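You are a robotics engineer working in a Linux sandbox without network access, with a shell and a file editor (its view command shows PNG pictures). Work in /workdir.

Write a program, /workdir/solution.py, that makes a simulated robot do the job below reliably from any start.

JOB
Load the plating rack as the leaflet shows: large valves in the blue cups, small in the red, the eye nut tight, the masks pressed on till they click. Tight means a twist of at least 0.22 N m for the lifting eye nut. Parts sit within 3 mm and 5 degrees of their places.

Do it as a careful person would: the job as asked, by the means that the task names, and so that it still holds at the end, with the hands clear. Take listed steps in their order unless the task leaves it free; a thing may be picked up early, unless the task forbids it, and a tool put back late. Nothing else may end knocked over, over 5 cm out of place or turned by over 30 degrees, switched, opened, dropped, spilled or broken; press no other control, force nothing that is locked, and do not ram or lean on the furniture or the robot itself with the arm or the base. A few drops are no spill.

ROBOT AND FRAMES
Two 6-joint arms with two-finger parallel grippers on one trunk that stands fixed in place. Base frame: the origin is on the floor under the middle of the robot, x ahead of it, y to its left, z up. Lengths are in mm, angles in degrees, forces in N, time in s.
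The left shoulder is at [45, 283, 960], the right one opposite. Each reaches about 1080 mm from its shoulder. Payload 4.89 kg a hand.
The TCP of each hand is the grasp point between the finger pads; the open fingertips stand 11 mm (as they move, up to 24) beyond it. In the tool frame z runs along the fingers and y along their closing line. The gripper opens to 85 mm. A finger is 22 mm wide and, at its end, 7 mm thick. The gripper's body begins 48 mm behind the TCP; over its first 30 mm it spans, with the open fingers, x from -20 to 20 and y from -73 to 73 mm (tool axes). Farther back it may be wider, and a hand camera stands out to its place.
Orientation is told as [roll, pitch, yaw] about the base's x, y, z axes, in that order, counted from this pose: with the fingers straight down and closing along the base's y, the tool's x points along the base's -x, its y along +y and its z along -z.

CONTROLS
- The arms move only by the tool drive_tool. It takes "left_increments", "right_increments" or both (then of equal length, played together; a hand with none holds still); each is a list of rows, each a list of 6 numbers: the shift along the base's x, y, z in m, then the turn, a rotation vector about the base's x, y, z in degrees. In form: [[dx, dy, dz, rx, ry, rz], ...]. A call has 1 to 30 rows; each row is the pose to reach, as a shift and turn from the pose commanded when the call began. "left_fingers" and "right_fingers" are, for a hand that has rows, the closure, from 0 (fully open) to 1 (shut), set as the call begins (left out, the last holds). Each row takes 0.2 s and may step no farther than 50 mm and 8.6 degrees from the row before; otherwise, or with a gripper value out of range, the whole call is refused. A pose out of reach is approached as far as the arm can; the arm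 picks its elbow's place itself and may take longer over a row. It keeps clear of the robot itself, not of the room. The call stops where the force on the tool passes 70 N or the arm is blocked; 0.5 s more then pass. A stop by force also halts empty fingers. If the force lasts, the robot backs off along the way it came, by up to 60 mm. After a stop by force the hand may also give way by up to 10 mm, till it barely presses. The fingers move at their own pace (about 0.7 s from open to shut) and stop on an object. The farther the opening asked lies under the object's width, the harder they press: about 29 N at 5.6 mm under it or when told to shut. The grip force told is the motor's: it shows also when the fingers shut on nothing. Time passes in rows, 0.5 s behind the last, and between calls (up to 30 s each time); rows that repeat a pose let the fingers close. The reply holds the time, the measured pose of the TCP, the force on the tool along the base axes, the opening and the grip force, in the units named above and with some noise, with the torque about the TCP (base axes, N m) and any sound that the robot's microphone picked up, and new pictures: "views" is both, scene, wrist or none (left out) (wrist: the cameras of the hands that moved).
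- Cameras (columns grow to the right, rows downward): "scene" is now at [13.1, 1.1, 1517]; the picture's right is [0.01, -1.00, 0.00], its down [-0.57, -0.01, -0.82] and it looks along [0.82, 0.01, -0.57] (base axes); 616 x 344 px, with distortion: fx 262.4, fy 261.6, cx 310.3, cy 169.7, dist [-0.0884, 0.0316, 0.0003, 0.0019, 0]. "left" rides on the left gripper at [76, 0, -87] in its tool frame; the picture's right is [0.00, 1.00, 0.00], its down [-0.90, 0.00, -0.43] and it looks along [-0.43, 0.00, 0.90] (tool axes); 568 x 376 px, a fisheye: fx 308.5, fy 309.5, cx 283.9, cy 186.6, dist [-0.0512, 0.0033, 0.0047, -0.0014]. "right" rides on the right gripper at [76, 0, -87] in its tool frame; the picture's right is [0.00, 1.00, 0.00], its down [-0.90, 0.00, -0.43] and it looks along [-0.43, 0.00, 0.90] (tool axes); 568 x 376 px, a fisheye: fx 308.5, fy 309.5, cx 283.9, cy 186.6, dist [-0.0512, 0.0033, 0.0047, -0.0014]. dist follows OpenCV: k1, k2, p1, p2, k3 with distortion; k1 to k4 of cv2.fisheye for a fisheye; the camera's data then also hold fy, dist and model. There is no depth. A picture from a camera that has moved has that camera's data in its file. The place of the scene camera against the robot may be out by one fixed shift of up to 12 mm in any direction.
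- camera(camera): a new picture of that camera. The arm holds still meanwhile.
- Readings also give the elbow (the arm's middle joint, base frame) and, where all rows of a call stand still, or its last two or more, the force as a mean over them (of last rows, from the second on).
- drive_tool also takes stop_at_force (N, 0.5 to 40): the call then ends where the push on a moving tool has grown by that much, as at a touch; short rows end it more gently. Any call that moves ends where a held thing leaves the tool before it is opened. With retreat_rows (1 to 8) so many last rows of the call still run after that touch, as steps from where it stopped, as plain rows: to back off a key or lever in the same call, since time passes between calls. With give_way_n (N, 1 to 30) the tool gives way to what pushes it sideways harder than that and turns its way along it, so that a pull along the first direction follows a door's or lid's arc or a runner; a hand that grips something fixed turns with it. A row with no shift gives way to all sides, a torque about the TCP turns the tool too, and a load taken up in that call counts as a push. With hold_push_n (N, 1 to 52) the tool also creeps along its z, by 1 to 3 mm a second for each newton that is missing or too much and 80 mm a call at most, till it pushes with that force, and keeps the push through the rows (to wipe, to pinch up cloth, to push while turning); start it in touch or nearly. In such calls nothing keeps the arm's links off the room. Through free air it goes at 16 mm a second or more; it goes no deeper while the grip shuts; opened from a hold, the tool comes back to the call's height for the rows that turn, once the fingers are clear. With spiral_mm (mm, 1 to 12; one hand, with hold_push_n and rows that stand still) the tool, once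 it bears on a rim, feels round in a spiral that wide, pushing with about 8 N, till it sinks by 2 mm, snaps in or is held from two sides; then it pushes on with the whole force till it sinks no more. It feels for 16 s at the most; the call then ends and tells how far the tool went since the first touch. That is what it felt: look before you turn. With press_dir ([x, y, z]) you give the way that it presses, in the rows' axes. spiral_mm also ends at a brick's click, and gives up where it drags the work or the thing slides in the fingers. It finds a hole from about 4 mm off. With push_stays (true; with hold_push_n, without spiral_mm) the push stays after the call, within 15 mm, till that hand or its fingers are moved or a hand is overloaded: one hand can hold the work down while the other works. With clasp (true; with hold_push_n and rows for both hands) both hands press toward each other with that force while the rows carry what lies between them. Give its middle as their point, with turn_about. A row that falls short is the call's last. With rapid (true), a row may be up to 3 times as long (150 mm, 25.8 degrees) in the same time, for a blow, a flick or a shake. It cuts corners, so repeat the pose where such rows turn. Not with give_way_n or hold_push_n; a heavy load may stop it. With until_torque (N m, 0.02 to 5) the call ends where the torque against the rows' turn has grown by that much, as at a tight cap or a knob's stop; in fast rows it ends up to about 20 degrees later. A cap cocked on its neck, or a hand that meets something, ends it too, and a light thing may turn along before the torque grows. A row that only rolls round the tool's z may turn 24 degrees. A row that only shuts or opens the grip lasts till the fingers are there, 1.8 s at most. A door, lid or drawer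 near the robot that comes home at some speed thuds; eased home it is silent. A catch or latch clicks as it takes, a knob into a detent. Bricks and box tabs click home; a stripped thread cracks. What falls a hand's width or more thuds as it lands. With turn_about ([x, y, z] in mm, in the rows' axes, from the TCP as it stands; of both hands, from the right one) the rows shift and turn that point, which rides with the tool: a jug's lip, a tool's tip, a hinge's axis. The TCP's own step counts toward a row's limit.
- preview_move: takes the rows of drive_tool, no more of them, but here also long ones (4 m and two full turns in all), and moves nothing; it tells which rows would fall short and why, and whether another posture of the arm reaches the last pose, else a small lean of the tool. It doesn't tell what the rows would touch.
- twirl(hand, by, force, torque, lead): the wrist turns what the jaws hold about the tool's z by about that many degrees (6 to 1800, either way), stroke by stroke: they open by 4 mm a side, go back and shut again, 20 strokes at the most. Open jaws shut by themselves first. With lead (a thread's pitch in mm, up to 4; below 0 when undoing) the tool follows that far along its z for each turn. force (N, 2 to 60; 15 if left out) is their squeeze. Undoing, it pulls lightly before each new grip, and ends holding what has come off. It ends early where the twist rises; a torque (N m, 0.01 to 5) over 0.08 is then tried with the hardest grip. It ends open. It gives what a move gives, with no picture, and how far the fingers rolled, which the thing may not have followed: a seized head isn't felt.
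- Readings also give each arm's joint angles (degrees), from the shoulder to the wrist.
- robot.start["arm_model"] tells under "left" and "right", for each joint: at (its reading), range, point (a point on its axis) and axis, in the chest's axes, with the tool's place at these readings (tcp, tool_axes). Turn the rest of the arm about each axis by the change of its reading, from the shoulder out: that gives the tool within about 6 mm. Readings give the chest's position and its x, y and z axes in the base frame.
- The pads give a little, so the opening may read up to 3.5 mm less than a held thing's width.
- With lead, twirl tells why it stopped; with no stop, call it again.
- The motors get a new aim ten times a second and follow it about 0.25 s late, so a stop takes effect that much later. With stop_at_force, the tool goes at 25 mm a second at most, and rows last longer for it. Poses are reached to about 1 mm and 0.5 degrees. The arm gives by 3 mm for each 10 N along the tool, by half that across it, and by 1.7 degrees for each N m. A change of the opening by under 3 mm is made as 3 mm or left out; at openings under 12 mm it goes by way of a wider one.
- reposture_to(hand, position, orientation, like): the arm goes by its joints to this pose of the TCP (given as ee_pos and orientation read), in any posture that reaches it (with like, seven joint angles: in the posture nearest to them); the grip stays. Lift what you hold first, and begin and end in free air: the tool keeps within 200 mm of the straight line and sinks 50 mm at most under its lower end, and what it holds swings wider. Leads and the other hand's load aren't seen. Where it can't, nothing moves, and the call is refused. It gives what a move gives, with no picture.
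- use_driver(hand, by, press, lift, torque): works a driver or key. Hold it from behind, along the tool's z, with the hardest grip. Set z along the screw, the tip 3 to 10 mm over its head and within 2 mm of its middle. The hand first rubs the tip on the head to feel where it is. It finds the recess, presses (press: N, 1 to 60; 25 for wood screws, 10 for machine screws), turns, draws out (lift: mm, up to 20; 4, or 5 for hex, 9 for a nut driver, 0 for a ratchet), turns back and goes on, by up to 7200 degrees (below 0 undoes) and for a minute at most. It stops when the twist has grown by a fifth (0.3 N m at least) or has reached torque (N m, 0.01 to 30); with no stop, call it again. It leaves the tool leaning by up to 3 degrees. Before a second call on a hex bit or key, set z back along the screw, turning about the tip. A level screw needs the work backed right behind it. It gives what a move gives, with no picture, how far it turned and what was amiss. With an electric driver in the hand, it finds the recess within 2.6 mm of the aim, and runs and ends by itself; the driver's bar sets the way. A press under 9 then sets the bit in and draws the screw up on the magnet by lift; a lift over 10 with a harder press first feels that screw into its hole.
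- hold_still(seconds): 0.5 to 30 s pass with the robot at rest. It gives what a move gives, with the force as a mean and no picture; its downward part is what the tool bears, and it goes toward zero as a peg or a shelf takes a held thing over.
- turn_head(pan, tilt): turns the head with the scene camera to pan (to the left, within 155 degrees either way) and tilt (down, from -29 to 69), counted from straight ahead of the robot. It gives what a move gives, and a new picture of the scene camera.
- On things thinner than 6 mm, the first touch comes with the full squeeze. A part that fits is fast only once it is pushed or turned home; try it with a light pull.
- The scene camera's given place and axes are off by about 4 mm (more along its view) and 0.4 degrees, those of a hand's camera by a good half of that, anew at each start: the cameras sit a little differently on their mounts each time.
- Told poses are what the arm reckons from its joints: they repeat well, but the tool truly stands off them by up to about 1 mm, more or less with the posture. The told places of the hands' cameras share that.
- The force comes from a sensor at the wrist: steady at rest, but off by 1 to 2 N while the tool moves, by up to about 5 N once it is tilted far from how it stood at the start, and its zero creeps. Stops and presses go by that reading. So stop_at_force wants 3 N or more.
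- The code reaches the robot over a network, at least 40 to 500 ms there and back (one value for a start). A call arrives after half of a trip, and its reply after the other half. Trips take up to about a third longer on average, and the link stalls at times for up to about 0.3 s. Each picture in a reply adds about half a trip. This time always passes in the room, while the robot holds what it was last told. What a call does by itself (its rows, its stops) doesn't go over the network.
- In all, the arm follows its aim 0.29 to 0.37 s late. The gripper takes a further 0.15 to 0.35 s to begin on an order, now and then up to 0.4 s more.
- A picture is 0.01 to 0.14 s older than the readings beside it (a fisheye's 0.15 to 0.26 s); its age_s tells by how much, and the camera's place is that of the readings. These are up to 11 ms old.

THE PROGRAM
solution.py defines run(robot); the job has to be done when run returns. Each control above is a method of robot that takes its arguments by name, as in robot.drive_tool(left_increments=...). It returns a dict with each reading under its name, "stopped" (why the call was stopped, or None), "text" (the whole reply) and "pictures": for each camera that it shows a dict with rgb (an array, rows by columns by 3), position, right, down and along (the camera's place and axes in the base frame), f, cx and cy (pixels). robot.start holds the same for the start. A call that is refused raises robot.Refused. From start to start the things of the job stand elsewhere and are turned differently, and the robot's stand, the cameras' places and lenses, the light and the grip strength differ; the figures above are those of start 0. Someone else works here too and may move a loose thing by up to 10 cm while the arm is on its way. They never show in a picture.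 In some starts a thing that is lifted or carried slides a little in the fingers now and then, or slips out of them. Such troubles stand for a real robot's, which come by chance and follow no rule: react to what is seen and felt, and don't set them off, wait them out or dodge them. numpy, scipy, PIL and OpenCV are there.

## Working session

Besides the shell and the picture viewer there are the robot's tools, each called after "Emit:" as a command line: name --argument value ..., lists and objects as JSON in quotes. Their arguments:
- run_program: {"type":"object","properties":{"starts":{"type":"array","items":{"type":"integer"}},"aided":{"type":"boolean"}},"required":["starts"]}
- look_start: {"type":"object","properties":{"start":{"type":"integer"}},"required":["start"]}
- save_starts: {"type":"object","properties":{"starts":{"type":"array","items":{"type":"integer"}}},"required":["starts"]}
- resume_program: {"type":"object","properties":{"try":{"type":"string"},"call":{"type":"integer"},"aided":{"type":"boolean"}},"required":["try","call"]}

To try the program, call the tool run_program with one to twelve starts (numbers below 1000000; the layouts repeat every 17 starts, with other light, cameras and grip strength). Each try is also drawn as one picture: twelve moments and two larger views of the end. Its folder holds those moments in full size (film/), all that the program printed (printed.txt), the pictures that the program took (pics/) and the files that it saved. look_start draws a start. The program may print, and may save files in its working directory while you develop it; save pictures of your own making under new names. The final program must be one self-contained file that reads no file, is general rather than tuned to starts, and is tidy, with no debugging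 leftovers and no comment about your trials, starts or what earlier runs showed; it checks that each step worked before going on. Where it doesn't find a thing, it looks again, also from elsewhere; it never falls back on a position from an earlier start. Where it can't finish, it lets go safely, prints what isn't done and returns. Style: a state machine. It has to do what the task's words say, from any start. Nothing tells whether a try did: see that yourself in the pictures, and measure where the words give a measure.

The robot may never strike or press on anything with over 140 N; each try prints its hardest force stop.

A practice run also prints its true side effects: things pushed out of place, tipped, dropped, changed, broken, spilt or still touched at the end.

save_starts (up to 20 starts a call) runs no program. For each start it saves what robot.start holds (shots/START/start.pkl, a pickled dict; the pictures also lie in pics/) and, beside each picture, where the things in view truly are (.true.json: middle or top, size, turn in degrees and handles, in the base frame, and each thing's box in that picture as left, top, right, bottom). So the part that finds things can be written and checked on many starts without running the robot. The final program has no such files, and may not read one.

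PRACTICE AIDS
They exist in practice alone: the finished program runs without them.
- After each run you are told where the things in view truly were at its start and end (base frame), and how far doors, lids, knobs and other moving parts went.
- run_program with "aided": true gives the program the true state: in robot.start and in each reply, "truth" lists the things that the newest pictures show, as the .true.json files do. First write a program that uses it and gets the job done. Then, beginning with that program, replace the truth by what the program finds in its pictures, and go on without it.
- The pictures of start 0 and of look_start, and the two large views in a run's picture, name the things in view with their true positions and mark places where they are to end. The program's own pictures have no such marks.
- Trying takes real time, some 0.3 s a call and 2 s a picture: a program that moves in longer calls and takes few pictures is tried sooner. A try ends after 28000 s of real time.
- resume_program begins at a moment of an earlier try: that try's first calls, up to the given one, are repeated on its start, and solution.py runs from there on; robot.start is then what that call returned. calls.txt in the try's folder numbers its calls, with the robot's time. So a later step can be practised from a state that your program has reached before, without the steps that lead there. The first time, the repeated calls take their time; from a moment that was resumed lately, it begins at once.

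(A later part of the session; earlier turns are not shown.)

```bash
cd /workdir && cat src/20_parts.py
```

```text
# ---------------------------------------------------------------- the parts (mm, origin under the middle)

ORIGIN = np.zeros(3)
CUP_CIRCLE = 60.0
FOOT_RADIUS, FOOT_TOP, CUP_DEPTH, POST_TOP = 85.0, 12.0, 6.0, 117.0
SLEEVE_LENGTH, VALVE_LENGTH, HUB_LENGTH, MASK_LENGTH = 58.0, 104.0, 34.0, 23.0
STEM_RADIUS = 3.3
TRAY_FLOOR, PLATE_TOP = 4.0, 8.0
SPIDER_SEAT = FOOT_TOP + SLEEVE_LENGTH
NUT_SEAT = SPIDER_SEAT + HUB_LENGTH
STEM_TOP = FOOT_TOP + VALVE_LENGTH


def cup_centre(cup):
    """Cups are numbered round the foot; the even ones are blue."""
    return CUP_CIRCLE * heading(45 * cup) + FOOT_TOP * UP


def foot_outline(eye, filled=()):
    pieces = [rim(eye, FOOT_TOP * UP, FOOT_RADIUS, GREEN, False, count=96)]
    for cup in range(8):
        colour, outer = (BLUE, 22.0) if cup % 2 == 0 else (RED, 18.0)
        pieces.append(cylinder(eye, cup_centre(cup), outer, CUP_DEPTH, colour))
        if cup not in filled:
            pieces.append(cylinder(eye, cup_centre(cup), outer - 3.25, CUP_DEPTH, colour, bore=True))
    edges = Edges.join(pieces)
    return edges.only(~behind(eye, edges.points, ORIGIN, 7, POST_TOP))


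def bare_foot_outline(eye):
    return Edges.join([foot_outline(eye), flanks(eye, 30 * UP, 5, 70, RED, 35), flanks(eye, 106 * UP, 4, 9, RED, 9)])


def sleeve_outline(eye):
    top = SLEEVE_LENGTH * UP
    return Edges.join([rim(eye, top, 11, None), rim(eye, top, 5.5, BRIGHT, False, True, 24),
                       flanks(eye, ORIGIN, 11, SLEEVE_LENGTH, None), rim(eye, ORIGIN, 11, None, True)])


def stem_outline(eye):
    return Edges.join([flanks(eye, 24 * UP, STEM_RADIUS, 70, None, 12),
                       rim(eye, VALVE_LENGTH * UP, STEM_RADIUS, None, False, count=12)])


def valve_outline(radius):
    def outline(eye):
        head = cylinder(eye, ORIGIN, radius, 1.3, None, count=48)
        return Edges.join([head.only(~behind(eye, head.points, ORIGIN, STEM_RADIUS + 1, VALVE_LENGTH)),
                           stem_outline(eye)])
    return outline


def spider_outline(eye):
    pieces = []
    for arm in range(8):
        way = heading(45 * arm)
        ring = cylinder(eye, CUP_CIRCLE * way, 9.3, 5.5, None, count=20)
        pieces.append(ring.only(ring.out @ way > -0.7))
        for out in (heading(45 * arm + 90), heading(45 * arm - 90)):
            points = np.linspace(24, 46, 4)[:, None] * way + 3.2 * out
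            points = points + 5.3 * UP * ((eye - points) @ out < 0)[:, None]
            pieces.append(Edges(points, np.tile(way, (4, 1)), np.tile(out, (4, 1)), None))
    star = Edges.join(pieces)
    return Edges.join([star.only(~behind(eye, star.points, ORIGIN, 13, HUB_LENGTH)),
                       rim(eye, HUB_LENGTH * UP, 12, None, count=24), flanks(eye, 12 * UP, 12, 20, None, 4)])


def nut_outline(eye):
    """The eye's ring stands in the y-z plane."""
    angles = np.radians(np.arange(-30, 211, 12))
    radial = np.stack([0 * angles, np.cos(angles), np.sin(angles)], 1)
    ring = wire(eye, 31 * UP + 13.8 * radial, np.cross([1, 0, 0], radial), 3.5, YELLOW)
    return Edges.join([ring, flanks(eye, ORIGIN, 11.3, 10, YELLOW, 4), rim(eye, ORIGIN, 11.3, YELLOW, True)])


def mask_outline(eye):
    return Edges.join([rim(eye, ORIGIN, 6.45, YELLOW, True, count=24), flanks(eye, ORIGIN, 6.45, 20, YELLOW, 6),
                       rim(eye, 20.7 * UP, 6.45, None, False, count=24)])


# ---------------------------------------------------------------- where parts may be in a picture

ROUGH_BENCH = 740.0
BENCH_AREA = np.array([[540.0, -640.0], [1200.0, 640.0]])
CELL = 1.5


def in_reach(point):
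    return 540 < point[0] < 1110 and abs(point[1]) < 640


def flatten(view, z):
    """The picture as a map of the level plane at z, and which of its cells are in sight."""
    x, y = np.meshgrid(*(np.arange(low, high, CELL) for low, high in BENCH_AREA.T), indexing="ij")
    pixels = view.project(np.stack([x, y, np.full_like(x, z)], -1))
    return view.sample(pixels), view.shows(pixels)


def channel(image, colour):
    return image @ np.array(colour, np.float32)


def peaks(score, count, floor, apart=9):
    """The cells of a map's highest local maxima."""
    cells = np.argwhere((score >= cv2.dilate(score, np.ones((apart, apart), np.uint8))) & (score > floor))
    return [tuple(cell) for cell in cells[np.argsort(-score[tuple(cells.T)])[:count]]]


def cell_pose(cell, z, yaw=0.0):
    return Pose(at_height(BENCH_AREA[0] + CELL * np.array(cell), z), turn(yaw * UP))


def stencil(radius):
    steps = CELL * np.arange(-int(radius / CELL), int(radius / CELL) + 1)
    return np.stack(np.meshgrid(steps, steps, indexing="ij"), -1)


def correlate(image, pattern):
    pattern = cv2.GaussianBlur(pattern.astype(np.float32), (0, 0), 0.8)
    half = len(pattern) // 2
    padded = cv2.copyMakeBorder(image, half, half, half, half, cv2.BORDER_REPLICATE)
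    return cv2.matchTemplate(padded, pattern, cv2.TM_CCOEFF_NORMED)


def turned_guesses(image, seen, pattern, yaws, z, floor):
    scores = np.array([correlate(image, pattern(yaw)) for yaw in yaws])
    return [cell_pose(cell, z, yaws[scores[(slice(None), *cell)].argmax()])
            for cell in peaks(scores.max(0) * seen, 3, floor, 31)]


def guess_foot(view, bench):
    def pattern(yaw):
        rings = np.zeros(stencil(84).shape)
        for cup in range(8):
            distance = np.linalg.norm(stencil(84) - CUP_CIRCLE * heading(yaw + 45 * cup)[:2], axis=-1)
            rings[..., cup % 2] += np.abs(distance - (16.5 if cup % 2 else 20.5)) < 2.5
        return rings

    image, seen = flatten(view, bench + FOOT_TOP + CUP_DEPTH / 2)
    colours = np.clip(np.dstack([channel(image, BLUE), channel(image, RED)]), -10, 60)
    return turned_guesses(colours, seen, pattern, np.arange(0, 90, 7.5), bench, 0.15)


def guess_spider(view, bench):
    def pattern(yaw):
        grid, star = stencil(74), 0
        for arm in range(8):
            along, across = (grid @ heading(yaw + 45 * arm + side)[:2] for side in (0, 90))
            eye = np.abs(np.hypot(along - CUP_CIRCLE, across) - 7) < 2.8
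            star = star | eye | ((along > 0) & (along < 53) & (np.abs(across) < 3.7))
        return star

    image, seen = flatten(view, bench + 4)
    return turned_guesses(channel(image, GREEN), seen, pattern, np.arange(0, 45, 5.0), bench, 0.25)


def guess_sleeve(view, bench):
    distance = np.linalg.norm(stencil(12), axis=-1)
    pattern = np.where(distance < 5, 0.0, np.where(distance < 11, 1.0, 0.7))
    image, seen = flatten(view, bench + SLEEVE_LENGTH)
    grey = channel(image, BRIGHT)
    contrast = cv2.blur(grey, (15, 15)) - cv2.blur(grey, (3, 3))
    return [cell_pose(cell, bench) for cell in peaks(correlate(grey, pattern) * seen * (contrast > 12), 10, 0.45)]


def guess_valves(radius):
    def guess(view, bench):
        image, seen = flatten(view, bench + TRAY_FLOOR)
        grey = np.log(channel(image, BRIGHT) + 15)
        slope = np.dstack([cv2.Sobel(grey, -1, 0, 1), cv2.Sobel(grey, -1, 1, 0)])
        score = np.zeros(grey.shape, np.float32)
        for angle in range(0, 360, 15):
            way, side = heading(angle)[:2], heading(angle + 90)[:2]
            edge = np.clip(np.abs(channel(slope, way)) - np.abs(channel(slope, side)), 0, 0.5) * seen
            score += np.roll(edge, -np.rint(radius / CELL * way).astype(int), (0, 1)) / 12
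        return [cell_pose(cell, bench + TRAY_FLOOR) for cell in peaks(score, 14, 0.3, 15)]
    return guess


def yellow_pixels(view):
    red, green, blue = np.moveaxis(cv2.GaussianBlur(view.rgb, (0, 0), 0.7), -1, 0)
    return ((green - blue > 0.36 * (green + blue) + 6) & (red > green) & (green > 0.55 * red)).astype(np.uint8)


def guess_masks(view, bench):
    depth = cv2.distanceTransform(yellow_pixels(view), cv2.DIST_L2, 5)
    middles = [view.on_plane(cell[::-1], bench + PLATE_TOP + 10)
               for cell in peaks(cv2.GaussianBlur(depth, (0, 0), 2), 30, 1.5, 7)]
    return [Pose(at_height(middle, bench + PLATE_TOP)) for middle in middles]


def guess_nut(view, bench):
    closed = cv2.morphologyEx(yellow_pixels(view), cv2.MORPH_CLOSE, np.ones((5, 5), np.uint8))
    _, _, boxes, centres = cv2.connectedComponentsWithStats(closed)
    guesses = []
    for box, centre in zip(boxes[1:], centres[1:]):
        middle = view.on_plane(centre, bench + 23)
        area = box[cv2.CC_STAT_AREA] * (np.linalg.norm(middle - view.camera.p) / view.focal[0]) ** 2
        if 330 < area < 2500:
            guesses += [Pose(at_height(middle, bench), turn(yaw * UP)) for yaw in range(0, 180, 30)]
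    return guesses


@dataclass(frozen=True)
class Kind:
    name: str
    outline: Callable
    guess: Callable
    height: float
    radius: float
    grip_height: float      # of the TCP over the part's underside
    grip_width: float
    least: float = 0.4      # the agreement from which it counts as seen
    period: float = 0.0     # the turn that leaves it alike; 0 if it is round
    shelf: float = 0.0      # the height of the tray or plate that it comes on

    def turned_like(self, pose, other):
        """Of the poses that look alike, the one whose yaw is nearest to the other's."""
        by = other.yaw - pose.yaw
        return Pose(pose.p, pose.R @ turn((by - wrap(by, self.period) if self.period else by) * UP))


FOOT = Kind("foot", foot_outline, guess_foot, POST_TOP, FOOT_RADIUS, 88, 10, least=0.3, period=90)
SLEEVE = Kind("sleeve", sleeve_outline, guess_sleeve, SLEEVE_LENGTH, 11, 64, 22)
LARGE_VALVE = Kind("large valve", valve_outline(18), guess_valves(18), VALVE_LENGTH, 18, 101, 7, shelf=TRAY_FLOOR)
SMALL_VALVE = Kind("small valve", valve_outline(14), guess_valves(14), VALVE_LENGTH, 14, 101, 7, shelf=TRAY_FLOOR)
SPIDER = Kind("spider", spider_outline, guess_spider, HUB_LENGTH, 69.5, 35, 24, least=0.5, period=45)
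NUT = Kind("eye nut", nut_outline, guess_nut, 48.5, 17.5, 43, 8, least=0.36, period=180)
NUT_BY_RIM = replace(NUT, grip_height=37, grip_width=35)
MASK = Kind("mask", mask_outline, guess_masks, MASK_LENGTH, 6.5, 33, 13, least=0.56, shelf=PLATE_TOP)
VALVES = (LARGE_VALVE, SMALL_VALVE)
PARTS = (SLEEVE, *VALVES, SPIDER, NUT, MASK)


@dataclass(frozen=True, eq=False)
class Part:
    """A part as it was seen."""
    kind: Kind
    pose: Pose
    score: float = 1.0

    @property
    def is_seen(self):
        return self.score > self.kind.least

    def overlaps(self, other):
        cores = [12 if part.kind is SPIDER else part.kind.radius for part in (self, other)]
        return flat_distance(self.pose.p, other.pose.p) < 0.8 * sum(cores)


def fit_standing(kind, views, guess, bench):
    """A part standing near a guess, on the bench or on its shelf."""
    spread = np.array([9, 9, 5 if kind is FOOT or len(views) > 1 else 0, 0, 0, 20 if kind.period else 0])
    pose, score = fit(views, kind.outline, guess, spread, (7, 4, 3, 2))
    if kind is FOOT:
        return Part(kind, pose, score)
    level = min((bench, bench + kind.shelf), key=lambda z: abs(pose.p[2] - z) + 0.75 * abs(guess.p[2] - z))
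    if abs(pose.p[2] - level) > 5 or score < 0.8 * kind.least:
        return Part(kind, pose, 0.0)
    settled, second = fit(views, kind.outline, Pose(at_height(pose.p, level), pose.R), spread * [1, 1, 0, 1, 1, 1])
    score = max(score, second)
    if kind in VALVES:
        score = min(score, 0.1 + agreement([Match(view, stem_outline, pose, 2) for view in views], pose))
    return Part(kind, settled, score)


def distinct(parts):
    """Of parts seen in one place, only the first."""
    kept = []
    for part in parts:
        if not any(part.overlaps(other) for other in kept):
            kept.append(part)
    return kept


def find(kinds, views, bench):
    """The standing parts that the views agree on, the clearest first."""
    found = []
    for kind in kinds:
        for guess in [guess for view in views for guess in kind.guess(view, bench)]:
            if in_reach(guess.p) and not any(part.score > 0.7 and flat_distance(part.pose.p, guess.p) < 6
                                             for part in found):
                found.append(fit_standing(kind, views, guess, bench))
    return distinct(sorted((part for part in found if part.is_seen), key=lambda part: -part.score))


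def calibrate(views, bench, bench_spread):
    """The camera's mount and the foot's pose that fit several views of the foot, or None."""
    sightings = [find([FOOT], [view], bench) for view in views]
    if not all(sightings):
        return None
    poses = [found[0].pose for found in sightings]
    foot = Pose(at_height(poses[0].p, bench), poses[0].R)
    matches = [Match(view, foot_outline, FOOT.turned_like(pose, foot), 3) for view, pose in zip(views, poses)]

    def misfits(x):
        for view in views:
            view.set_mount(x[6:])
        return np.concatenate([match.misfit(foot.moved(x[:6])) for match in matches])

    x = np.zeros(12)
    for reach in (20, 6, 3, 2, 2):
        spread = [20, 20, bench_spread, 0.1, 0.1, 20] + [2.5] * 3 + [0.3] * 3
        x = solve(misfits, np.concatenate([match.weight for match in matches]), x, spread, reach / 2)
        misfits(x)
        if reach <= 6:
            matches = [Match(view, bare_foot_outline, foot.moved(x[:6]), 3) for view in views]
    dbg('calib', x[6:], foot.moved(x[:6]), np.array([agreement([m], foot.moved(x[:6])) for m in matches]))  #dbg
    if min(agreement([match], foot.moved(x[:6])) for match in matches) < 0.45:
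        return None
    return x[6:], foot.moved(x[:6])
```

```bash
cd /workdir && cat src/40_arm.py
```

```text
# ---------------------------------------------------------------- the arms

GIVE = 0.5                  # how far the commanded pose runs ahead of the tool for each newton of a push
ROW_TIME, MOST_ROWS = 0.2, 30
FAST, BRISK, SLOW, CREEP = 220.0, 110.0, 25.0, 10.0
MOST_YAW = 135.0


class Trouble(Exception):
    """A step went otherwise than planned."""


def tool_yaw(R):
    return wrap(bearing(R[:, 1]) - 90)


def between(start, end, share):
    """A tool pose on the way between two; its yaw never passes behind, where the wrist's range ends."""
    yaws = tool_yaw(start.R), tool_yaw(end.R)
    first, last = turn(-yaws[0] * UP) @ start.R, turn(-yaws[1] * UP) @ end.R
    leaning = turn(share * rotvec(last @ first.T)) @ first
    return Pose(start.p + share * (end.p - start.p), turn((yaws[0] + share * (yaws[1] - yaws[0])) * UP) @ leaning)


def hand_spheres(tool, gap):
    """Balls that cover the gripper and its camera: their middles and radii."""
    balls = [(0, 0, -80, 38), (0, 0, -135, 45), (76, 0, -97, 28)]
    for side in (1, -1):
        balls += [(x, side * (gap / 2 + 4), z, 5.5) for x in (-6, 6) for z in (17, 7)]
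        balls += [(0, side * (gap / 2 + 9), -6, 14), (0, side * (gap / 2 + 18), -28, 21), (0, side * 48, -62, 26)]
    balls = np.array(balls, float)
    return tool.place(balls[:, :3]), balls[:, 3]


def clearance(tool, gap, obstacles):
    """The least distance from the hand to upright cylinders given as (x, y, top, radius)."""
    middles, radii = hand_spheres(tool, gap)
    things = np.array(obstacles, float).reshape(-1, 1, 4)
    aside = np.linalg.norm(middles[:, :2] - things[..., :2], axis=-1) - things[..., 3]
    above = middles[:, 2] - things[..., 2]
    return (np.hypot(np.maximum(aside, 0), np.maximum(above, 0)) - radii).min(initial=1e3)


class Arm:
    def __init__(self, robot, side):
        self.robot, self.side = robot, side
        self.outward = 1 if side == "left" else -1
        self.reading = robot.start
        self.aim = self.pose
        self.mount = np.zeros(6)
        self.bench = ROUGH_BENCH
        self.kind = self.held = None    # the part in the fingers and its pose in the tool's frame
        self.clicked = False
        model = robot.start["arm_model"][side]
        point, axis = np.array(model["point"], float), np.array(model["axis"], float)
        point[6] += axis[6] * ((point[5] - point[6]) @ axis[6])
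        across = axis[1] * np.sign(axis[1, 1])
        links = [np.linalg.norm(np.cross(point[b] - point[a], across)) for a, b in ((1, 3), (3, 4), (4, 6))]
        self.shoulder = point[0] + robot.start["chest position"]
        self.offset = (point[6] - point[0]) @ across
        self.span, self.wrist_link = links[0] + links[1], links[2]
        self.hand_length = np.linalg.norm(model["tcp"] - point[6])

    def read(self, name):
        return self.reading[f"{self.side}_{name}"]

    @property
    def pose(self):
        turned = Rotation.from_euler("xyz", self.read("orientation"), degrees=True).as_matrix()
        return Pose(self.read("ee_pos"), turned @ FINGERS_DOWN)

    @property
    def gap(self):
        return self.read("finger_gap")

    @property
    def force(self):
        return np.array(self.read("force"))

    @property
    def twist(self):
        return self.read("ft_torque")[2]

    def reaches(self, tool, share=0.985):
        """Whether the arm gets there with its elbow still bent."""
        wrist = tool.p - self.hand_length * tool.R[:, 2] - self.shoulder
        across = heading(bearing(wrist) + 90 - math.degrees(math.asin(self.offset / math.hypot(*wrist[:2]))))
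        forearm_end = wrist - self.wrist_link * unit(np.cross(tool.R[:, 2], across))
        return np.linalg.norm(np.cross(forearm_end, across)) < share * self.span

    def look(self):
        return View(self.robot.camera(camera=self.side)["pictures"][self.side], self.mount, self.pose, self.gap)

    def drive(self, poses, gap=None, **options):
        """One call of drive_tool through these poses; tells why it stopped, if it did."""
        rows = [[*((pose.p - self.aim.p) / 1000).tolist(), *rotvec(pose.R @ self.aim.R.T).tolist()] for pose in poses]
        options[f"{self.side}_increments"] = rows
        if gap is not None:
            options[f"{self.side}_fingers"] = float(np.clip(1 - gap / FULL_GAP, 0, 1))
        self.reading = self.robot.drive_tool(**options)
        self.clicked |= any(sound in str(self.reading.get("heard")) for sound in ("snap", "click"))
        stopped, end = self.reading["stopped"], poses[-1]
        if self.kind and ("left the tool" in str(stopped) or self.gap < self.kind.grip_width - 4):
            self.aim, self.kind = self.pose, None
            raise Trouble("the part has slipped out of the fingers")
        if stopped and ("limit" in stopped or not {"stop_at_force", "until_torque", "spiral_mm"} & set(options)):
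            self.aim = self.pose
            raise Trouble(stopped)
        stray = np.linalg.norm(self.pose.p - end.p)
        if "hold_push_n" in options:
            self.aim = Pose(at_height(self.pose.p if "spiral_mm" in options else end.p,
                                      self.pose.p[2] - GIVE * self.force[2]), end.R)
            if stopped and "until_torque" in options:
                self.aim.R = attitude(tool_yaw(self.pose.R))
        elif stopped:
            way = unit(end.p - self.aim.p)
            self.aim = Pose(self.aim.p + way * (way @ (self.pose.p - self.aim.p)), end.R)
        elif stray > 12:
            self.aim = self.pose
            raise Trouble("the arm fell short of its aim")
        elif len(poses) > 1 and np.linalg.norm(self.force) < 3.5:
            self.aim = between(end, self.pose, 1.0 if stray > 1.2 else 0.5)
        else:
            self.aim = end
        return stopped

    def move(self, *goals, speed=FAST, gap=None, **options):
        """Straight from goal to goal, resting a row at each; tells why it stopped early, if it did."""
        poses, start = [], self.aim
        for goal in goals:
            turning = sum(np.linalg.norm(rotvec(between(start, goal, k / 4 + 0.25).R @ between(start, goal, k / 4).R.T))
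                          for k in range(4))
            count = max(1, math.ceil(np.linalg.norm(goal.p - start.p) / (speed * ROW_TIME)), math.ceil(turning / 8.2))
            poses += [between(start, goal, (k + 1) / count) for k in range(count)] + [goal]
            start = goal
        calls = math.ceil(len(poses) / MOST_ROWS)
        for call in range(calls):
            stopped = self.drive(poses[len(poses) * call // calls:len(poses) * (call + 1) // calls], gap, **options)
            if stopped:
                return stopped
        return None

    def feel_down(self, goal, force=4.0, speed=CREEP, **options):
        """Lowers the tool till it touches; tells how far above the goal it then stands."""
        self.move(goal, speed=speed, stop_at_force=force, **options)
        return self.pose.p[2] - goal.p[2]

    def set_gap(self, gap):
        self.drive([self.aim], gap)

    def release(self, gap):
        self.kind = None
        self.set_gap(gap)

    def push_down(self, force, rows=3, **options):
        self.drive([self.aim] * rows, hold_push_n=force, press_dir=[0, 0, -1], **options)

    def roll(self, by, step=22.0, **options):
        """Turns the hand about its own axis, clockwise from above; tells why it stopped early, if it did."""
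        count = min(MOST_ROWS - 1, math.ceil(abs(by) / step))
        poses = [Pose(self.aim.p, self.aim.R @ turn(by * (k + 1) / count * UP)) for k in range(count)]
        return self.drive(poses + poses[-1:], **options)
```

```bash
cd /workdir && cat src/50_job.py
```

```text
# ---------------------------------------------------------------- the job

WORK_PLACE = np.array([690.0, 0.0])     # near enough for both hands to work there with upright fingers
SIDE_PLACES = np.array([[675.0, 200.0], [675.0, 300.0], [675.0, 400.0], [610.0, 250.0]])
PARK = np.array([560.0, 400.0, 1040.0])
STATIONS = ([(830, 320, 15), (830, 210, 15)], [(640, 150, 0), (640, 270, 0)], [(800, 470, 15), (860, 120, 15)])
TRAVEL_HEIGHT = 200.0                   # of an empty hand's TCP over the bench
OPENING = 16.0                          # how much wider than a part the fingers come and go
EYE_OPENING = 48.0                      # lets the fingers turn round the eye nut's ring
MOST_TILT = 20
NUDGES = [(0, 0), (1.2, 0), (-1.2, 0), (0, 1.1), (0, -1.1), (2.4, 0), (-2.4, 0)]
TIGHT_TORQUE = 0.33                     # the twist asked for, with a margin for the thread's friction
MOST_SETBACKS = 6                       # at any one step


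@dataclass(frozen=True)
class Seat:
    """Where a part belongs on the rack."""
    kind: Kind
    height: float
    entry: float            # how far above its seat the part first meets the rack
    cup: int = None

    @property
    def pose(self):
        return Pose(at_height(ORIGIN if self.cup is None else cup_centre(self.cup), self.height))


SLEEVE_SEAT = Seat(SLEEVE, FOOT_TOP, POST_TOP - FOOT_TOP)
VALVE_SEATS = [Seat(kind, FOOT_TOP, CUP_DEPTH, cup)
               for first, kind in enumerate((LARGE_VALVE, SMALL_VALVE)) for cup in range(first, 8, 2)]
HUB_SEAT = Seat(SPIDER, SPIDER_SEAT, POST_TOP - SPIDER_SEAT)
EYE_SEAT = Seat(NUT, NUT_SEAT, POST_TOP - NUT_SEAT)
MASK_SEATS = [Seat(MASK, STEM_TOP - 16, 16, cup) for cup in range(8)]
SEATS = [SLEEVE_SEAT, *VALVE_SEATS, HUB_SEAT, EYE_SEAT, *MASK_SEATS]


class State(Enum):
    FETCH_FOOT = auto()
    CALIBRATE = auto()
    PICK = auto()
    PLACE = auto()
    TIGHTEN = auto()
    PRESS = auto()
    CHECK = auto()
    RECOVER = auto()
    FINISH = auto()
    DONE = auto()


class Job:
    def __init__(self, robot):
        self.robot = robot
        self.arms = [Arm(robot, "right"), Arm(robot, "left")]
        self.arm = self.arms[0]         # the one at work
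        self.state = State.FETCH_FOOT
        self.setbacks = 0
        self.calibrated = False
        self.at_rack = False            # whether the present part has been brought to its seat
        self.foot = None
        self.eye = None                 # the nut's pose on the foot, once its thread has caught
        self.seated = []
        self.loose = []

    def run(self):
        steps = {State.FETCH_FOOT: self.fetch_foot, State.CALIBRATE: self.calibrate_hands, State.PICK: self.pick,
                 State.PLACE: self.place, State.TIGHTEN: self.tighten, State.PRESS: self.press,
                 State.CHECK: self.check, State.RECOVER: self.recover, State.FINISH: self.finish}
        while self.state is not State.DONE:
            snapshot(self)  #dbg
            try:
                self.state = steps[self.state]()
            except (Trouble, self.robot.Refused) as trouble:
                print(f"{self.state.name}: {trouble}")
                dbg('TROUBLE', self.state.name, trouble)  #dbg
                self.setbacks += 1
                self.state = (State.RECOVER if self.setbacks <= MOST_SETBACKS else
                              State.FINISH if self.setbacks <= MOST_SETBACKS + 2 else State.DONE)
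        missing = [seat.kind.name for seat in SEATS if seat not in self.seated]
        print(f"Not done: {', '.join(missing)}." if missing else "The rack is loaded.")

    @property
    def seat(self):
        """The first open seat in the leaflet's order."""
        return next((seat for seat in SEATS if seat not in self.seated), None)

    # ---- getting about

    def arm_for(self, point):
        return min(self.arms, key=lambda arm: flat_distance(arm.shoulder, point))

    def park(self, arm):
        parked = Pose(PARK * [1, arm.outward, 1], attitude(0))
        if np.linalg.norm(arm.aim.p - parked.p) > 10:
            self.cross(arm, parked, TRAVEL_HEIGHT, FULL_GAP)

    def cross(self, arm, goal, height, gap=None):
        """Up, over and down to the goal, passing at least height over the bench."""
        level = arm.bench + height
        if arm.aim.p[2] < level - 1:
            arm.move(Pose(at_height(arm.aim.p, level), arm.aim.R), speed=BRISK)
        arm.move(Pose(at_height(goal.p, max(level, goal.p[2])), goal.R), gap=gap)
        if goal.p[2] < level:
            arm.move(goal, speed=BRISK)

    def travel(self, arm, goal, gap=FULL_GAP):
        for other in self.arms:
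            if other is not arm:
                self.park(other)
        self.cross(arm, goal, TRAVEL_HEIGHT, gap)

    # ---- finding things

    def station_views(self, arm, station):
        views = []
        for x, y, tilt in station:
            self.travel(arm, Pose([x, arm.outward * y, arm.bench + 235], attitude(0, tilt)))
            views.append(arm.look())
        return views

    def find_foot(self, arm, near):
        for station in ([(near[0] - 70, arm.outward * near[1] + 60, 5)], *STATIONS):
            found = find([FOOT], self.station_views(arm, station), arm.bench)
            if found:
                return found[0]
        raise Trouble("the rack's foot is not to be seen")

    def survey(self, arm, station):
        """Adds what one hand sees from a station to the loose parts."""
        views = self.station_views(arm, station)
        keep('survey', views)  #dbg
        seen = [part for part in find(PARTS, views, arm.bench)
                if part.pose.p[1] * arm.outward > -20 and flat_distance(part.pose.p, self.foot.p) > FOOT_RADIUS]
        for part in seen: dbg('  found', part.kind.name, part.pose, part.score, tru(part.kind.name.split()[-1], part.pose.p))  #dbg
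        self.loose = distinct(seen + self.loose)

    def seek(self, kind):
        """Stands a hand over a loose part of this kind, looking from station after station if need be."""
        surveys = [(arm, station) for station in STATIONS for arm in self.arms[::-1 if kind in VALVES else 1]]
        for _ in range(30):
            guess = next((part for part in self.loose if part.kind is kind), None)
            if guess:
                self.loose.remove(guess)
                self.arm = self.arm_for(guess.pose.p)
                part = self.close_look(self.arm, guess)
                if part:
                    return part
            elif surveys:
                self.survey(*surveys.pop(0))
        raise Trouble(f"no {kind.name} is to be seen")

    def obstacles(self, but):
        things = [(*part.pose.p[:2], part.pose.p[2] + part.kind.height,
                   STEM_RADIUS if part.kind in VALVES else part.kind.radius)
                  for part in self.loose if flat_distance(part.pose.p, but.p) > 8]
        if self.calibrated:
            things.append((*self.foot.p[:2], self.foot.p[2] + POST_TOP, CUP_CIRCLE + 7))
        return things

    def grasp_attitude(self, arm, kind, pose):
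        """The most upright hand that reaches a part and keeps clear of its neighbours, or None."""
        radial = bearing(pose.p - arm.shoulder)
        yaws = [radial + by for by in range(-90, 91, 15)]
        if kind in (NUT, NUT_BY_RIM):
            yaws = [pose.yaw + by + (90 if kind is NUT else 0) for by in (0, 180)]
        grip, obstacles = pose.p + kind.grip_height * UP, self.obstacles(pose)
        options = []
        for yaw in (wrap(yaw) for yaw in yaws if abs(wrap(yaw)) < MOST_YAW):
            for tilt in range(0, 1 if kind is NUT else 56, 5):
                R = attitude(yaw, tilt)
                for share, cost in ((0.985, 0), (0.996, 25)):
                    if all(arm.reaches(Pose(grip + up * UP, R), share) for up in (0, 40 if tilt > MOST_TILT else 140)):
                        room = clearance(Pose(grip, R), kind.grip_width + OPENING, obstacles)
                        options.append((cost + tilt + 0.03 * abs(yaw - radial) + 6 * max(0, 6 - room), yaw, tilt))
        dbg('attitude', np.array(min(options, default=0)))  #dbg
        return attitude(*min(options)[1:]) if options else None

    def lifted_clear(self, tool, pose):
        """The tool pose raised till the open hand clears what stands about."""
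        obstacles = self.obstacles(pose)
        return next(tool.raised(up) for up in range(0, 300, 10) if clearance(tool.raised(up), FULL_GAP, obstacles) > 10)

    def close_look(self, arm, guess):
        """Two looks from near by; gives the part with the hand standing over it, or None."""
        kind, pose = guess.kind, guess.pose
        for _ in range(3):
            R = self.grasp_attitude(arm, NUT_BY_RIM if kind is NUT else kind, pose)
            if R is None:
                return None
            hover = Pose(pose.p + (kind.height + 10) * UP - 38 * R[:, 2], R)
            back = unit(at_height(arm.shoulder - pose.p, 0))
            aside = Pose(hover.p + 60 * R[:, 1] * np.sign(R[1, 1] * arm.outward) + 20 * UP + 15 * back, R)
            self.travel(arm, self.lifted_clear(aside, pose))
            views = [arm.look()]
            arm.move(self.lifted_clear(hover, pose), speed=BRISK)
            views.append(arm.look())
            part = max((fit_standing(alike, views, pose, arm.bench) for alike in (VALVES if kind in VALVES else [kind])),
                       key=lambda part: part.score)
            dbg('close', part.kind.name, part.pose, part.score, tru(kind.name.split()[-1], part.pose.p))  #dbg
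            keep('close ' + kind.name, views, part=part.pose)  #dbg
            if part.kind is kind and part.is_seen and flat_distance(part.pose.p, pose.p) < 15:
                return part
            near = [part for part in find(VALVES if kind in VALVES else [kind], views, arm.bench)
                    if not self.calibrated or flat_distance(part.pose.p, self.foot.p) > FOOT_RADIUS]
            poses = [part.pose for part in near if part.kind is kind]
            if not poses:
                return None
            pose = min(poses, key=lambda other: flat_distance(other.p, pose.p))
        return None

    def sight_foot(self, arm, view):
        filled = [seat.cup for seat in self.seated]
        foot = Pose(at_height(self.foot.p, arm.bench), turn(self.foot.yaw * UP))
        foot, score = fit([view], lambda eye: foot_outline(eye, filled), foot, [9, 9, 0.5, 0, 0, 20])
        dbg('foot', foot, score)  #dbg
        if score < 0.35:
            raise Trouble("the rack is not where it was")
        self.foot = foot

    def sight_held(self, arm, view):
        kind = arm.kind
        lean = kind.grip_height / 150
        spread = [0.6, 0.6, 0.2, lean, lean, 4 if kind.period else 0]
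        seen, score = fit([view], kind.outline, view.tool @ arm.held, spread, (4, 3, 2, 2), kind.grip_height)
        dbg('held', kind.name, seen, 'shift', seen.p - (view.tool @ arm.held).p, score, tru(kind.name.split()[-1], seen.p))  #dbg
        keep('held ' + kind.name, [view], part=seen, foot=self.foot)  #dbg
        arm.held = view.tool.inverse() @ seen

    def shows_seated(self, arm, seat):
        """Whether a look from where the hand stands shows the part in its seat."""
        view = arm.look()
        self.sight_foot(arm, view)
        wanted = self.foot @ seat.pose
        outline = stem_outline if seat in VALVE_SEATS else seat.kind.outline
        seen, score = fit([view], outline, wanted, [1, 1, 0, 0, 0, 3 if seat.kind.period else 0])
        dbg('seated', seat.kind.name, seen, 'off', seen.p - wanted.p, score, tru(seat.kind.name.split()[-1], seen.p))  #dbg
        keep('seated ' + seat.kind.name, [view], part=seen, foot=self.foot)  #dbg
        return score > 0.45 and flat_distance(seen.p, wanted.p) < 2.5

    def is_seated(self, arm, seat):
        """Looks at a seat from two sides; a part with a free top is also felt for."""
        top = self.foot.place(seat.pose.p + seat.kind.height * UP)
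        for yaw in (0, 60):
            self.travel(arm, Pose(top + 50 * UP, attitude(arm.outward * yaw)))
            if self.shows_seated(arm, seat):
                return True
        return seat.cup is not None and abs(self.touch(arm, top)) < 2.5

    # ---- handling

    def touch(self, arm, top):
        """Feels with the shut fingertips how far above this point a top lies."""
        goal = Pose(top + FINGERTIP * UP, attitude(tool_yaw(arm.aim.R)))
        arm.move(goal.raised(22), gap=0, speed=BRISK)
        over = arm.feel_down(goal.raised(-6), 5, CREEP) - 6
        dbg('touch', over, arm.force)  #dbg
        arm.move(goal.raised(max(over, 0) + 22), speed=BRISK)
        return over

    def grasp(self, arm, kind, pose):
        """Takes a standing part that the hand has just looked at."""
        R = self.grasp_attitude(arm, kind, pose)
        if R is None:
            raise Trouble(f"the {kind.name} is out of reach")
        over = Pose(pose.p + (kind.height + 30) * UP, R)
        arm.move(Pose(at_height(over.p, max(over.p[2], arm.aim.p[2])), R), over, speed=BRISK,
                 gap=kind.grip_width + OPENING * (2 if kind is FOOT else 1))
        if arm.feel_down(Pose(pose.p + kind.grip_height * UP, R), 7, SLOW) > 2:
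            raise Trouble(f"the fingers met something over the {kind.name}")
        arm.set_gap(0)
        if abs(arm.gap - kind.grip_width) > 4:
            raise Trouble(f"the fingers missed the {kind.name}")
        arm.kind, arm.held, arm.clicked = kind, arm.pose.inverse() @ pose, False
        arm.held.p[1] = 0
        arm.move(arm.aim.raised(16), speed=SLOW)

    def let_go(self, arm):
        kind = arm.kind
        arm.release(kind.grip_width + OPENING)
        arm.move(arm.aim.raised(kind.height - kind.grip_height + 32), speed=60)

    def set_down(self, arm):
        """Lowers the held part onto the bench below it and lets go; gives its pose."""
        part = arm.aim @ arm.held
        goal = arm.aim.raised(arm.bench - part.p[2])
        force = 12 if arm.kind is FOOT else 5
        if not arm.move(goal.raised(10), speed=SLOW, stop_at_force=force):
            arm.feel_down(goal.raised(-6), force, 12)
        self.let_go(arm)
        return Pose(at_height(part.p, arm.bench), turn(part.yaw * UP))

    def set_aside(self, arm):
        """Stands the held part on a free spot of the bench; gives its pose."""
        part = arm.aim @ arm.held
        obstacles = self.obstacles(part)
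        spot = max(SIDE_PLACES * [1, arm.outward], key=lambda spot: min(
            [45] + [flat_distance(spot, thing) - thing[3] - arm.kind.radius for thing in obstacles]))
        goal = Pose(at_height(spot, arm.bench), turn(part.yaw * UP)) @ arm.held.inverse()
        tallest = max([top for _, y, top, _ in obstacles if y * arm.outward > 110], default=0)
        level = max(tallest + 12, arm.bench + 45) + goal.p[2] - arm.bench
        if flat_distance(part.p, self.foot.p) < FOOT_RADIUS + arm.kind.radius + 20:
            level = max(level, self.clear_of_rack + goal.p[2])
            arm.move(Pose(at_height(arm.aim.p, level), arm.aim.R), speed=40)
        else:
            back = arm.aim.p + 25 * unit(at_height(goal.p - arm.aim.p, 0))
            arm.move(arm.aim.raised(20), Pose(at_height(back, max(level, back[2] + 20)), arm.aim.R), speed=70)
        arm.move(Pose(at_height(goal.p, level), goal.R), speed=150)
        return self.set_down(arm)

    def free_hand(self, arm):
        """Puts down what the hand holds and takes the hand away."""
        if arm.kind is FOOT:
            self.set_down(arm)
        elif arm.kind and (arm.clicked or arm.kind is NUT and self.eye):
            self.let_go(arm)
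        elif arm.kind:
            self.set_aside(arm)
        elif arm.gap < 60 and arm.aim.p[2] < arm.bench + TRAVEL_HEIGHT - 1:
            arm.set_gap(arm.gap + 10)
        self.park(arm)

    # ---- fitting parts to the rack

    @property
    def clear_of_rack(self):
        """How high over the bench a part passes the rack."""
        return (NUT_SEAT + NUT.height if self.eye else POST_TOP) + 14

    def tool_at(self, arm, seat):
        """The tool pose that has the held part in its seat."""
        yaw = -20 * arm.outward
        if seat.kind is NUT:
            yaw = 110
        elif seat.kind is MASK:
            yaw = wrap(self.foot.yaw + 45 * seat.cup - 15, 180) + 15
        upright = Pose(ORIGIN, turn((yaw - tool_yaw(arm.held.R.T)) * UP))
        goal = self.foot @ seat.pose
        if seat.kind is SPIDER:
            upright = SPIDER.turned_like(Pose(ORIGIN, goal.R), upright)
        return Pose(goal.p, upright.R) @ arm.held.inverse()

    def bring(self, arm, seat):
        """Carries the held part to just over its seat; gives the tool pose that seats it."""
        over = self.clear_of_rack - seat.height
        above = self.tool_at(arm, seat).raised(over)
        self.cross(arm, above, above.p[2] - arm.bench)
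        for heights in ((over, seat.entry + 8), ()):
            view = arm.look()
            self.sight_foot(arm, view)
            self.sight_held(arm, view)
            goal = self.tool_at(arm, seat)
            if heights:
                arm.move(*map(goal.raised, heights), speed=70)
        return goal

    def approach(self, arm, seat, goal):
        arm.move(goal.raised(seat.entry + 3), speed=SLOW)
        arm.aim = arm.pose

    def slide_onto_post(self, arm, seat, goal):
        self.approach(arm, seat, goal)
        for _ in range(4):
            short = arm.feel_down(goal.raised(-2), 5, 16) - 2
            dbg('short', short, 'off', arm.pose.p - goal.p, arm.force, arm.read('ft_torque'))  #dbg
            if short < 12:
                return
            arm.push_down(8, spiral_mm=2)
            goal = Pose(at_height(arm.pose.p, goal.p[2]), goal.R)
        raise Trouble(f"the {seat.kind.name} does not go onto the post")

    def feel_into_seat(self, arm, seat, goal):
        for nudge in NUDGES:
            nudged = Pose(at_height(goal.place([*nudge, 0]), goal.p[2]), goal.R)
            self.approach(arm, seat, nudged)
            arm.feel_down(nudged.raised(0 if seat.kind is MASK else -2), 12 if seat.kind is MASK else 5)
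            dbg('short', arm.pose.p[2] - goal.p[2], 'off', arm.pose.p - goal.p, arm.force, arm.read('ft_torque'))  #dbg
            if arm.pose.p[2] - goal.p[2] < seat.entry / 2:
                return
            arm.move(arm.aim.raised(4), speed=SLOW)
        raise Trouble(f"the {seat.kind.name} does not go into its seat")

    def start_thread(self, arm, goal):
        self.approach(arm, EYE_SEAT, goal)
        arm.feel_down(goal.raised(EYE_SEAT.entry - 9), 4, 6)
        dbg('nut over seat', arm.pose.p - goal.p, arm.force)  #dbg
        arm.roll(200, 12, hold_push_n=4, until_torque=0.15)
        dbg('nut over seat', arm.pose.p - goal.p, arm.force, arm.read('ft_torque'))  #dbg
        eye = self.foot.inverse() @ arm.pose @ arm.held
        if not arm.move(arm.pose.raised(5), speed=5, stop_at_force=8):
            raise Trouble("the eye nut's thread has not caught")
        self.eye = Pose(at_height(ORIGIN, eye.p[2]), turn(eye.yaw * UP))

    def grip_eye(self, arm):
        """Takes the ring of the nut on the post anew, with the hand turned back for another stroke."""
        eye = self.foot @ self.eye
        grip = Pose(eye.p + NUT.grip_height * UP, attitude(wrap(eye.yaw + 90 - 40, 180) + 40))
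        if arm.kind:
            arm.release(EYE_OPENING)
            arm.move(Pose(grip.p, attitude(tool_yaw(arm.aim.R))))
            back = tool_yaw(grip.R) - tool_yaw(arm.aim.R)
            if abs(back) > 0.5:
                arm.roll(-back)
        else:
            self.travel(arm, grip.raised(45), EYE_OPENING)
            arm.feel_down(grip, 7, SLOW)
        arm.set_gap(0)
        if abs(arm.gap - NUT.grip_width) > 4:
            raise Trouble("the fingers missed the eye nut's ring")
        arm.kind, arm.held = NUT, arm.pose.inverse() @ eye

    def turn_eye(self, arm, by, step, **options):
        try:
            return arm.roll(by, step, **options)
        finally:
            eye = self.foot.inverse() @ arm.pose @ arm.held
            self.eye = Pose(at_height(ORIGIN, eye.p[2]), turn(eye.yaw * UP))
            dbg('nut over seat', eye.p - EYE_SEAT.pose.p, arm.force, arm.read('ft_torque'))  #dbg

    # ---- the states

    def fetch_foot(self):
        arm = self.arms[0]
        self.park(self.arms[1])
        seen = self.close_look(arm, self.find_foot(arm, (850, -30)))
        if not seen:
            raise Trouble("the foot is not where it was")
        foot = seen.pose
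        if flat_distance(foot.p, WORK_PLACE) > 25:
            self.grasp(arm, FOOT, foot)
            goal = Pose(at_height(WORK_PLACE, arm.aim.p[2] + 16), arm.aim.R)
            arm.move(arm.aim.raised(16), goal, speed=75)
            foot = self.set_down(arm)
        self.foot = foot
        return State.CALIBRATE

    def calibrate_hands(self):
        """Each hand looks at the foot from four sides and touches its post."""
        for arm in self.arms[::-1]:
            views = []
            for x, y, z, yaw in ((-25, 0, 160, 95), (-25, 0, 160, -15), (-25, 0, 160, -125), (20, 35, 160, -50)):
                goal = Pose(at_height(self.foot.p, arm.bench) + [x, arm.outward * y, z], attitude(arm.outward * yaw))
                if views:
                    arm.move(goal)
                else:
                    self.travel(arm, goal)
                views.append(arm.look())
            keep('calib', views)  #dbg
            rough = calibrate(views, arm.bench, 0)
            if rough is None:
                raise Trouble("the looks at the foot do not agree")
            over = self.touch(arm, rough[1].p + POST_TOP * UP)
            if abs(over) > 5:
                raise Trouble("the fingers missed the post")
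            arm.bench = rough[1].p[2] + over
            arm.mount, self.foot = calibrate(views, arm.bench, 0) or rough
        self.calibrated, self.setbacks = True, 0
        return State.PICK

    def pick(self):
        """Takes the next part with a fairly upright hand; a far one is first set down nearer."""
        kind, self.at_rack = self.seat.kind, False
        for _ in range(3):
            pose, arm = self.seek(kind).pose, self.arm
            by_rim = kind is NUT and self.grasp_attitude(arm, kind, pose) is None
            self.grasp(arm, NUT_BY_RIM if by_rim else kind, pose)
            if not by_rim and -arm.aim.R[2, 2] > math.cos(math.radians(MOST_TILT + 2)):
                return State.PLACE
            self.loose.insert(0, Part(kind, self.set_aside(arm)))
        raise Trouble(f"the {kind.name} stays too far off")

    def place(self):
        arm, seat, self.at_rack = self.arm, self.seat, True
        goal = self.bring(arm, seat)
        if seat.kind is NUT:
            self.start_thread(arm, goal)
            return State.TIGHTEN
        if seat.cup is None:
            self.slide_onto_post(arm, seat, goal)
        else:
            self.feel_into_seat(arm, seat, goal)
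        self.let_go(arm)
        return State.PRESS if seat.kind is MASK else State.CHECK

    def tighten(self):
        """Runs the nut down in half turns, then twists it tight and feels that it sits on the hub."""
        arm = self.arm
        for _ in range(20):
            self.grip_eye(arm)
            idle = arm.twist
            if self.turn_eye(arm, tool_yaw(arm.aim.R) + 90, 6, hold_push_n=3, until_torque=0.12):
                break
        else:
            raise Trouble("the eye nut keeps turning")
        for _ in range(15):
            self.turn_eye(arm, 2, 1)
            if arm.twist - idle > TIGHT_TORQUE:
                break
        else:
            raise Trouble("the eye nut has not come tight")
        self.let_go(arm)
        if abs(self.touch(arm, self.foot.place((NUT_SEAT + NUT.height) * UP))) > 2.5:
            raise Trouble("the eye nut does not sit on the hub")
        return self.step_done()

    def press(self):
        """Presses a mask with the shut fingertips till it clicks."""
        arm = self.arm
        if not arm.clicked:
            top = self.foot.place(self.seat.pose.p + MASK.height * UP)
            home = Pose(top + FINGERTIP * UP, attitude(tool_yaw(arm.aim.R)))
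            arm.set_gap(0)
            arm.move(Pose(at_height(home.p, arm.aim.p[2]), home.R))
            arm.feel_down(home.raised(-2), 5, 15)
            dbg('mask top', arm.pose.p - home.p, arm.force)  #dbg
            for force in (22, 36, 52):
                arm.push_down(force, 6)
                dbg('mask top', arm.pose.p - home.p, arm.force, arm.clicked)  #dbg
                if arm.clicked:
                    break
            over = arm.pose.p[2] - home.p[2]
            arm.move(home.raised(15), speed=60)
            if not arm.clicked and not -3 < over < 0.5:
                raise Trouble("the mask has not clicked home")
        return State.CHECK

    def check(self):
        arm, seat = self.arm, self.seat
        arm.move(arm.aim.raised(15), gap=FULL_GAP)
        if not (self.shows_seated(arm, seat) or self.is_seated(arm, seat)):
            raise Trouble(f"the {seat.kind.name} is not in its seat")
        return self.step_done()

    def step_done(self):
        self.seated.append(self.seat)
        self.setbacks = 0
        return State.PICK if self.seat else State.FINISH

    def recover(self):
        """Frees the hands, forgets where the loose parts were and sees how far the step has got."""
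        for arm in self.arms:
            self.free_hand(arm)
        self.loose = []
        if not self.calibrated:
            return State.FETCH_FOOT
        if not self.seat:
            return State.FINISH
        if not self.at_rack:
            return State.PICK
        arm, seat = self.arm, self.seat
        self.foot = FOOT.turned_like(self.find_foot(arm, self.foot.p).pose, self.foot)
        if seat.kind is NUT:
            return State.TIGHTEN if self.eye else State.PICK
        if not self.is_seated(arm, seat):
            return State.PICK
        return State.PRESS if seat.kind is MASK else self.step_done()

    def finish(self):
        for arm in self.arms:
            self.free_hand(arm)
        return State.DONE


def run(robot):
    Job(robot).run()
```

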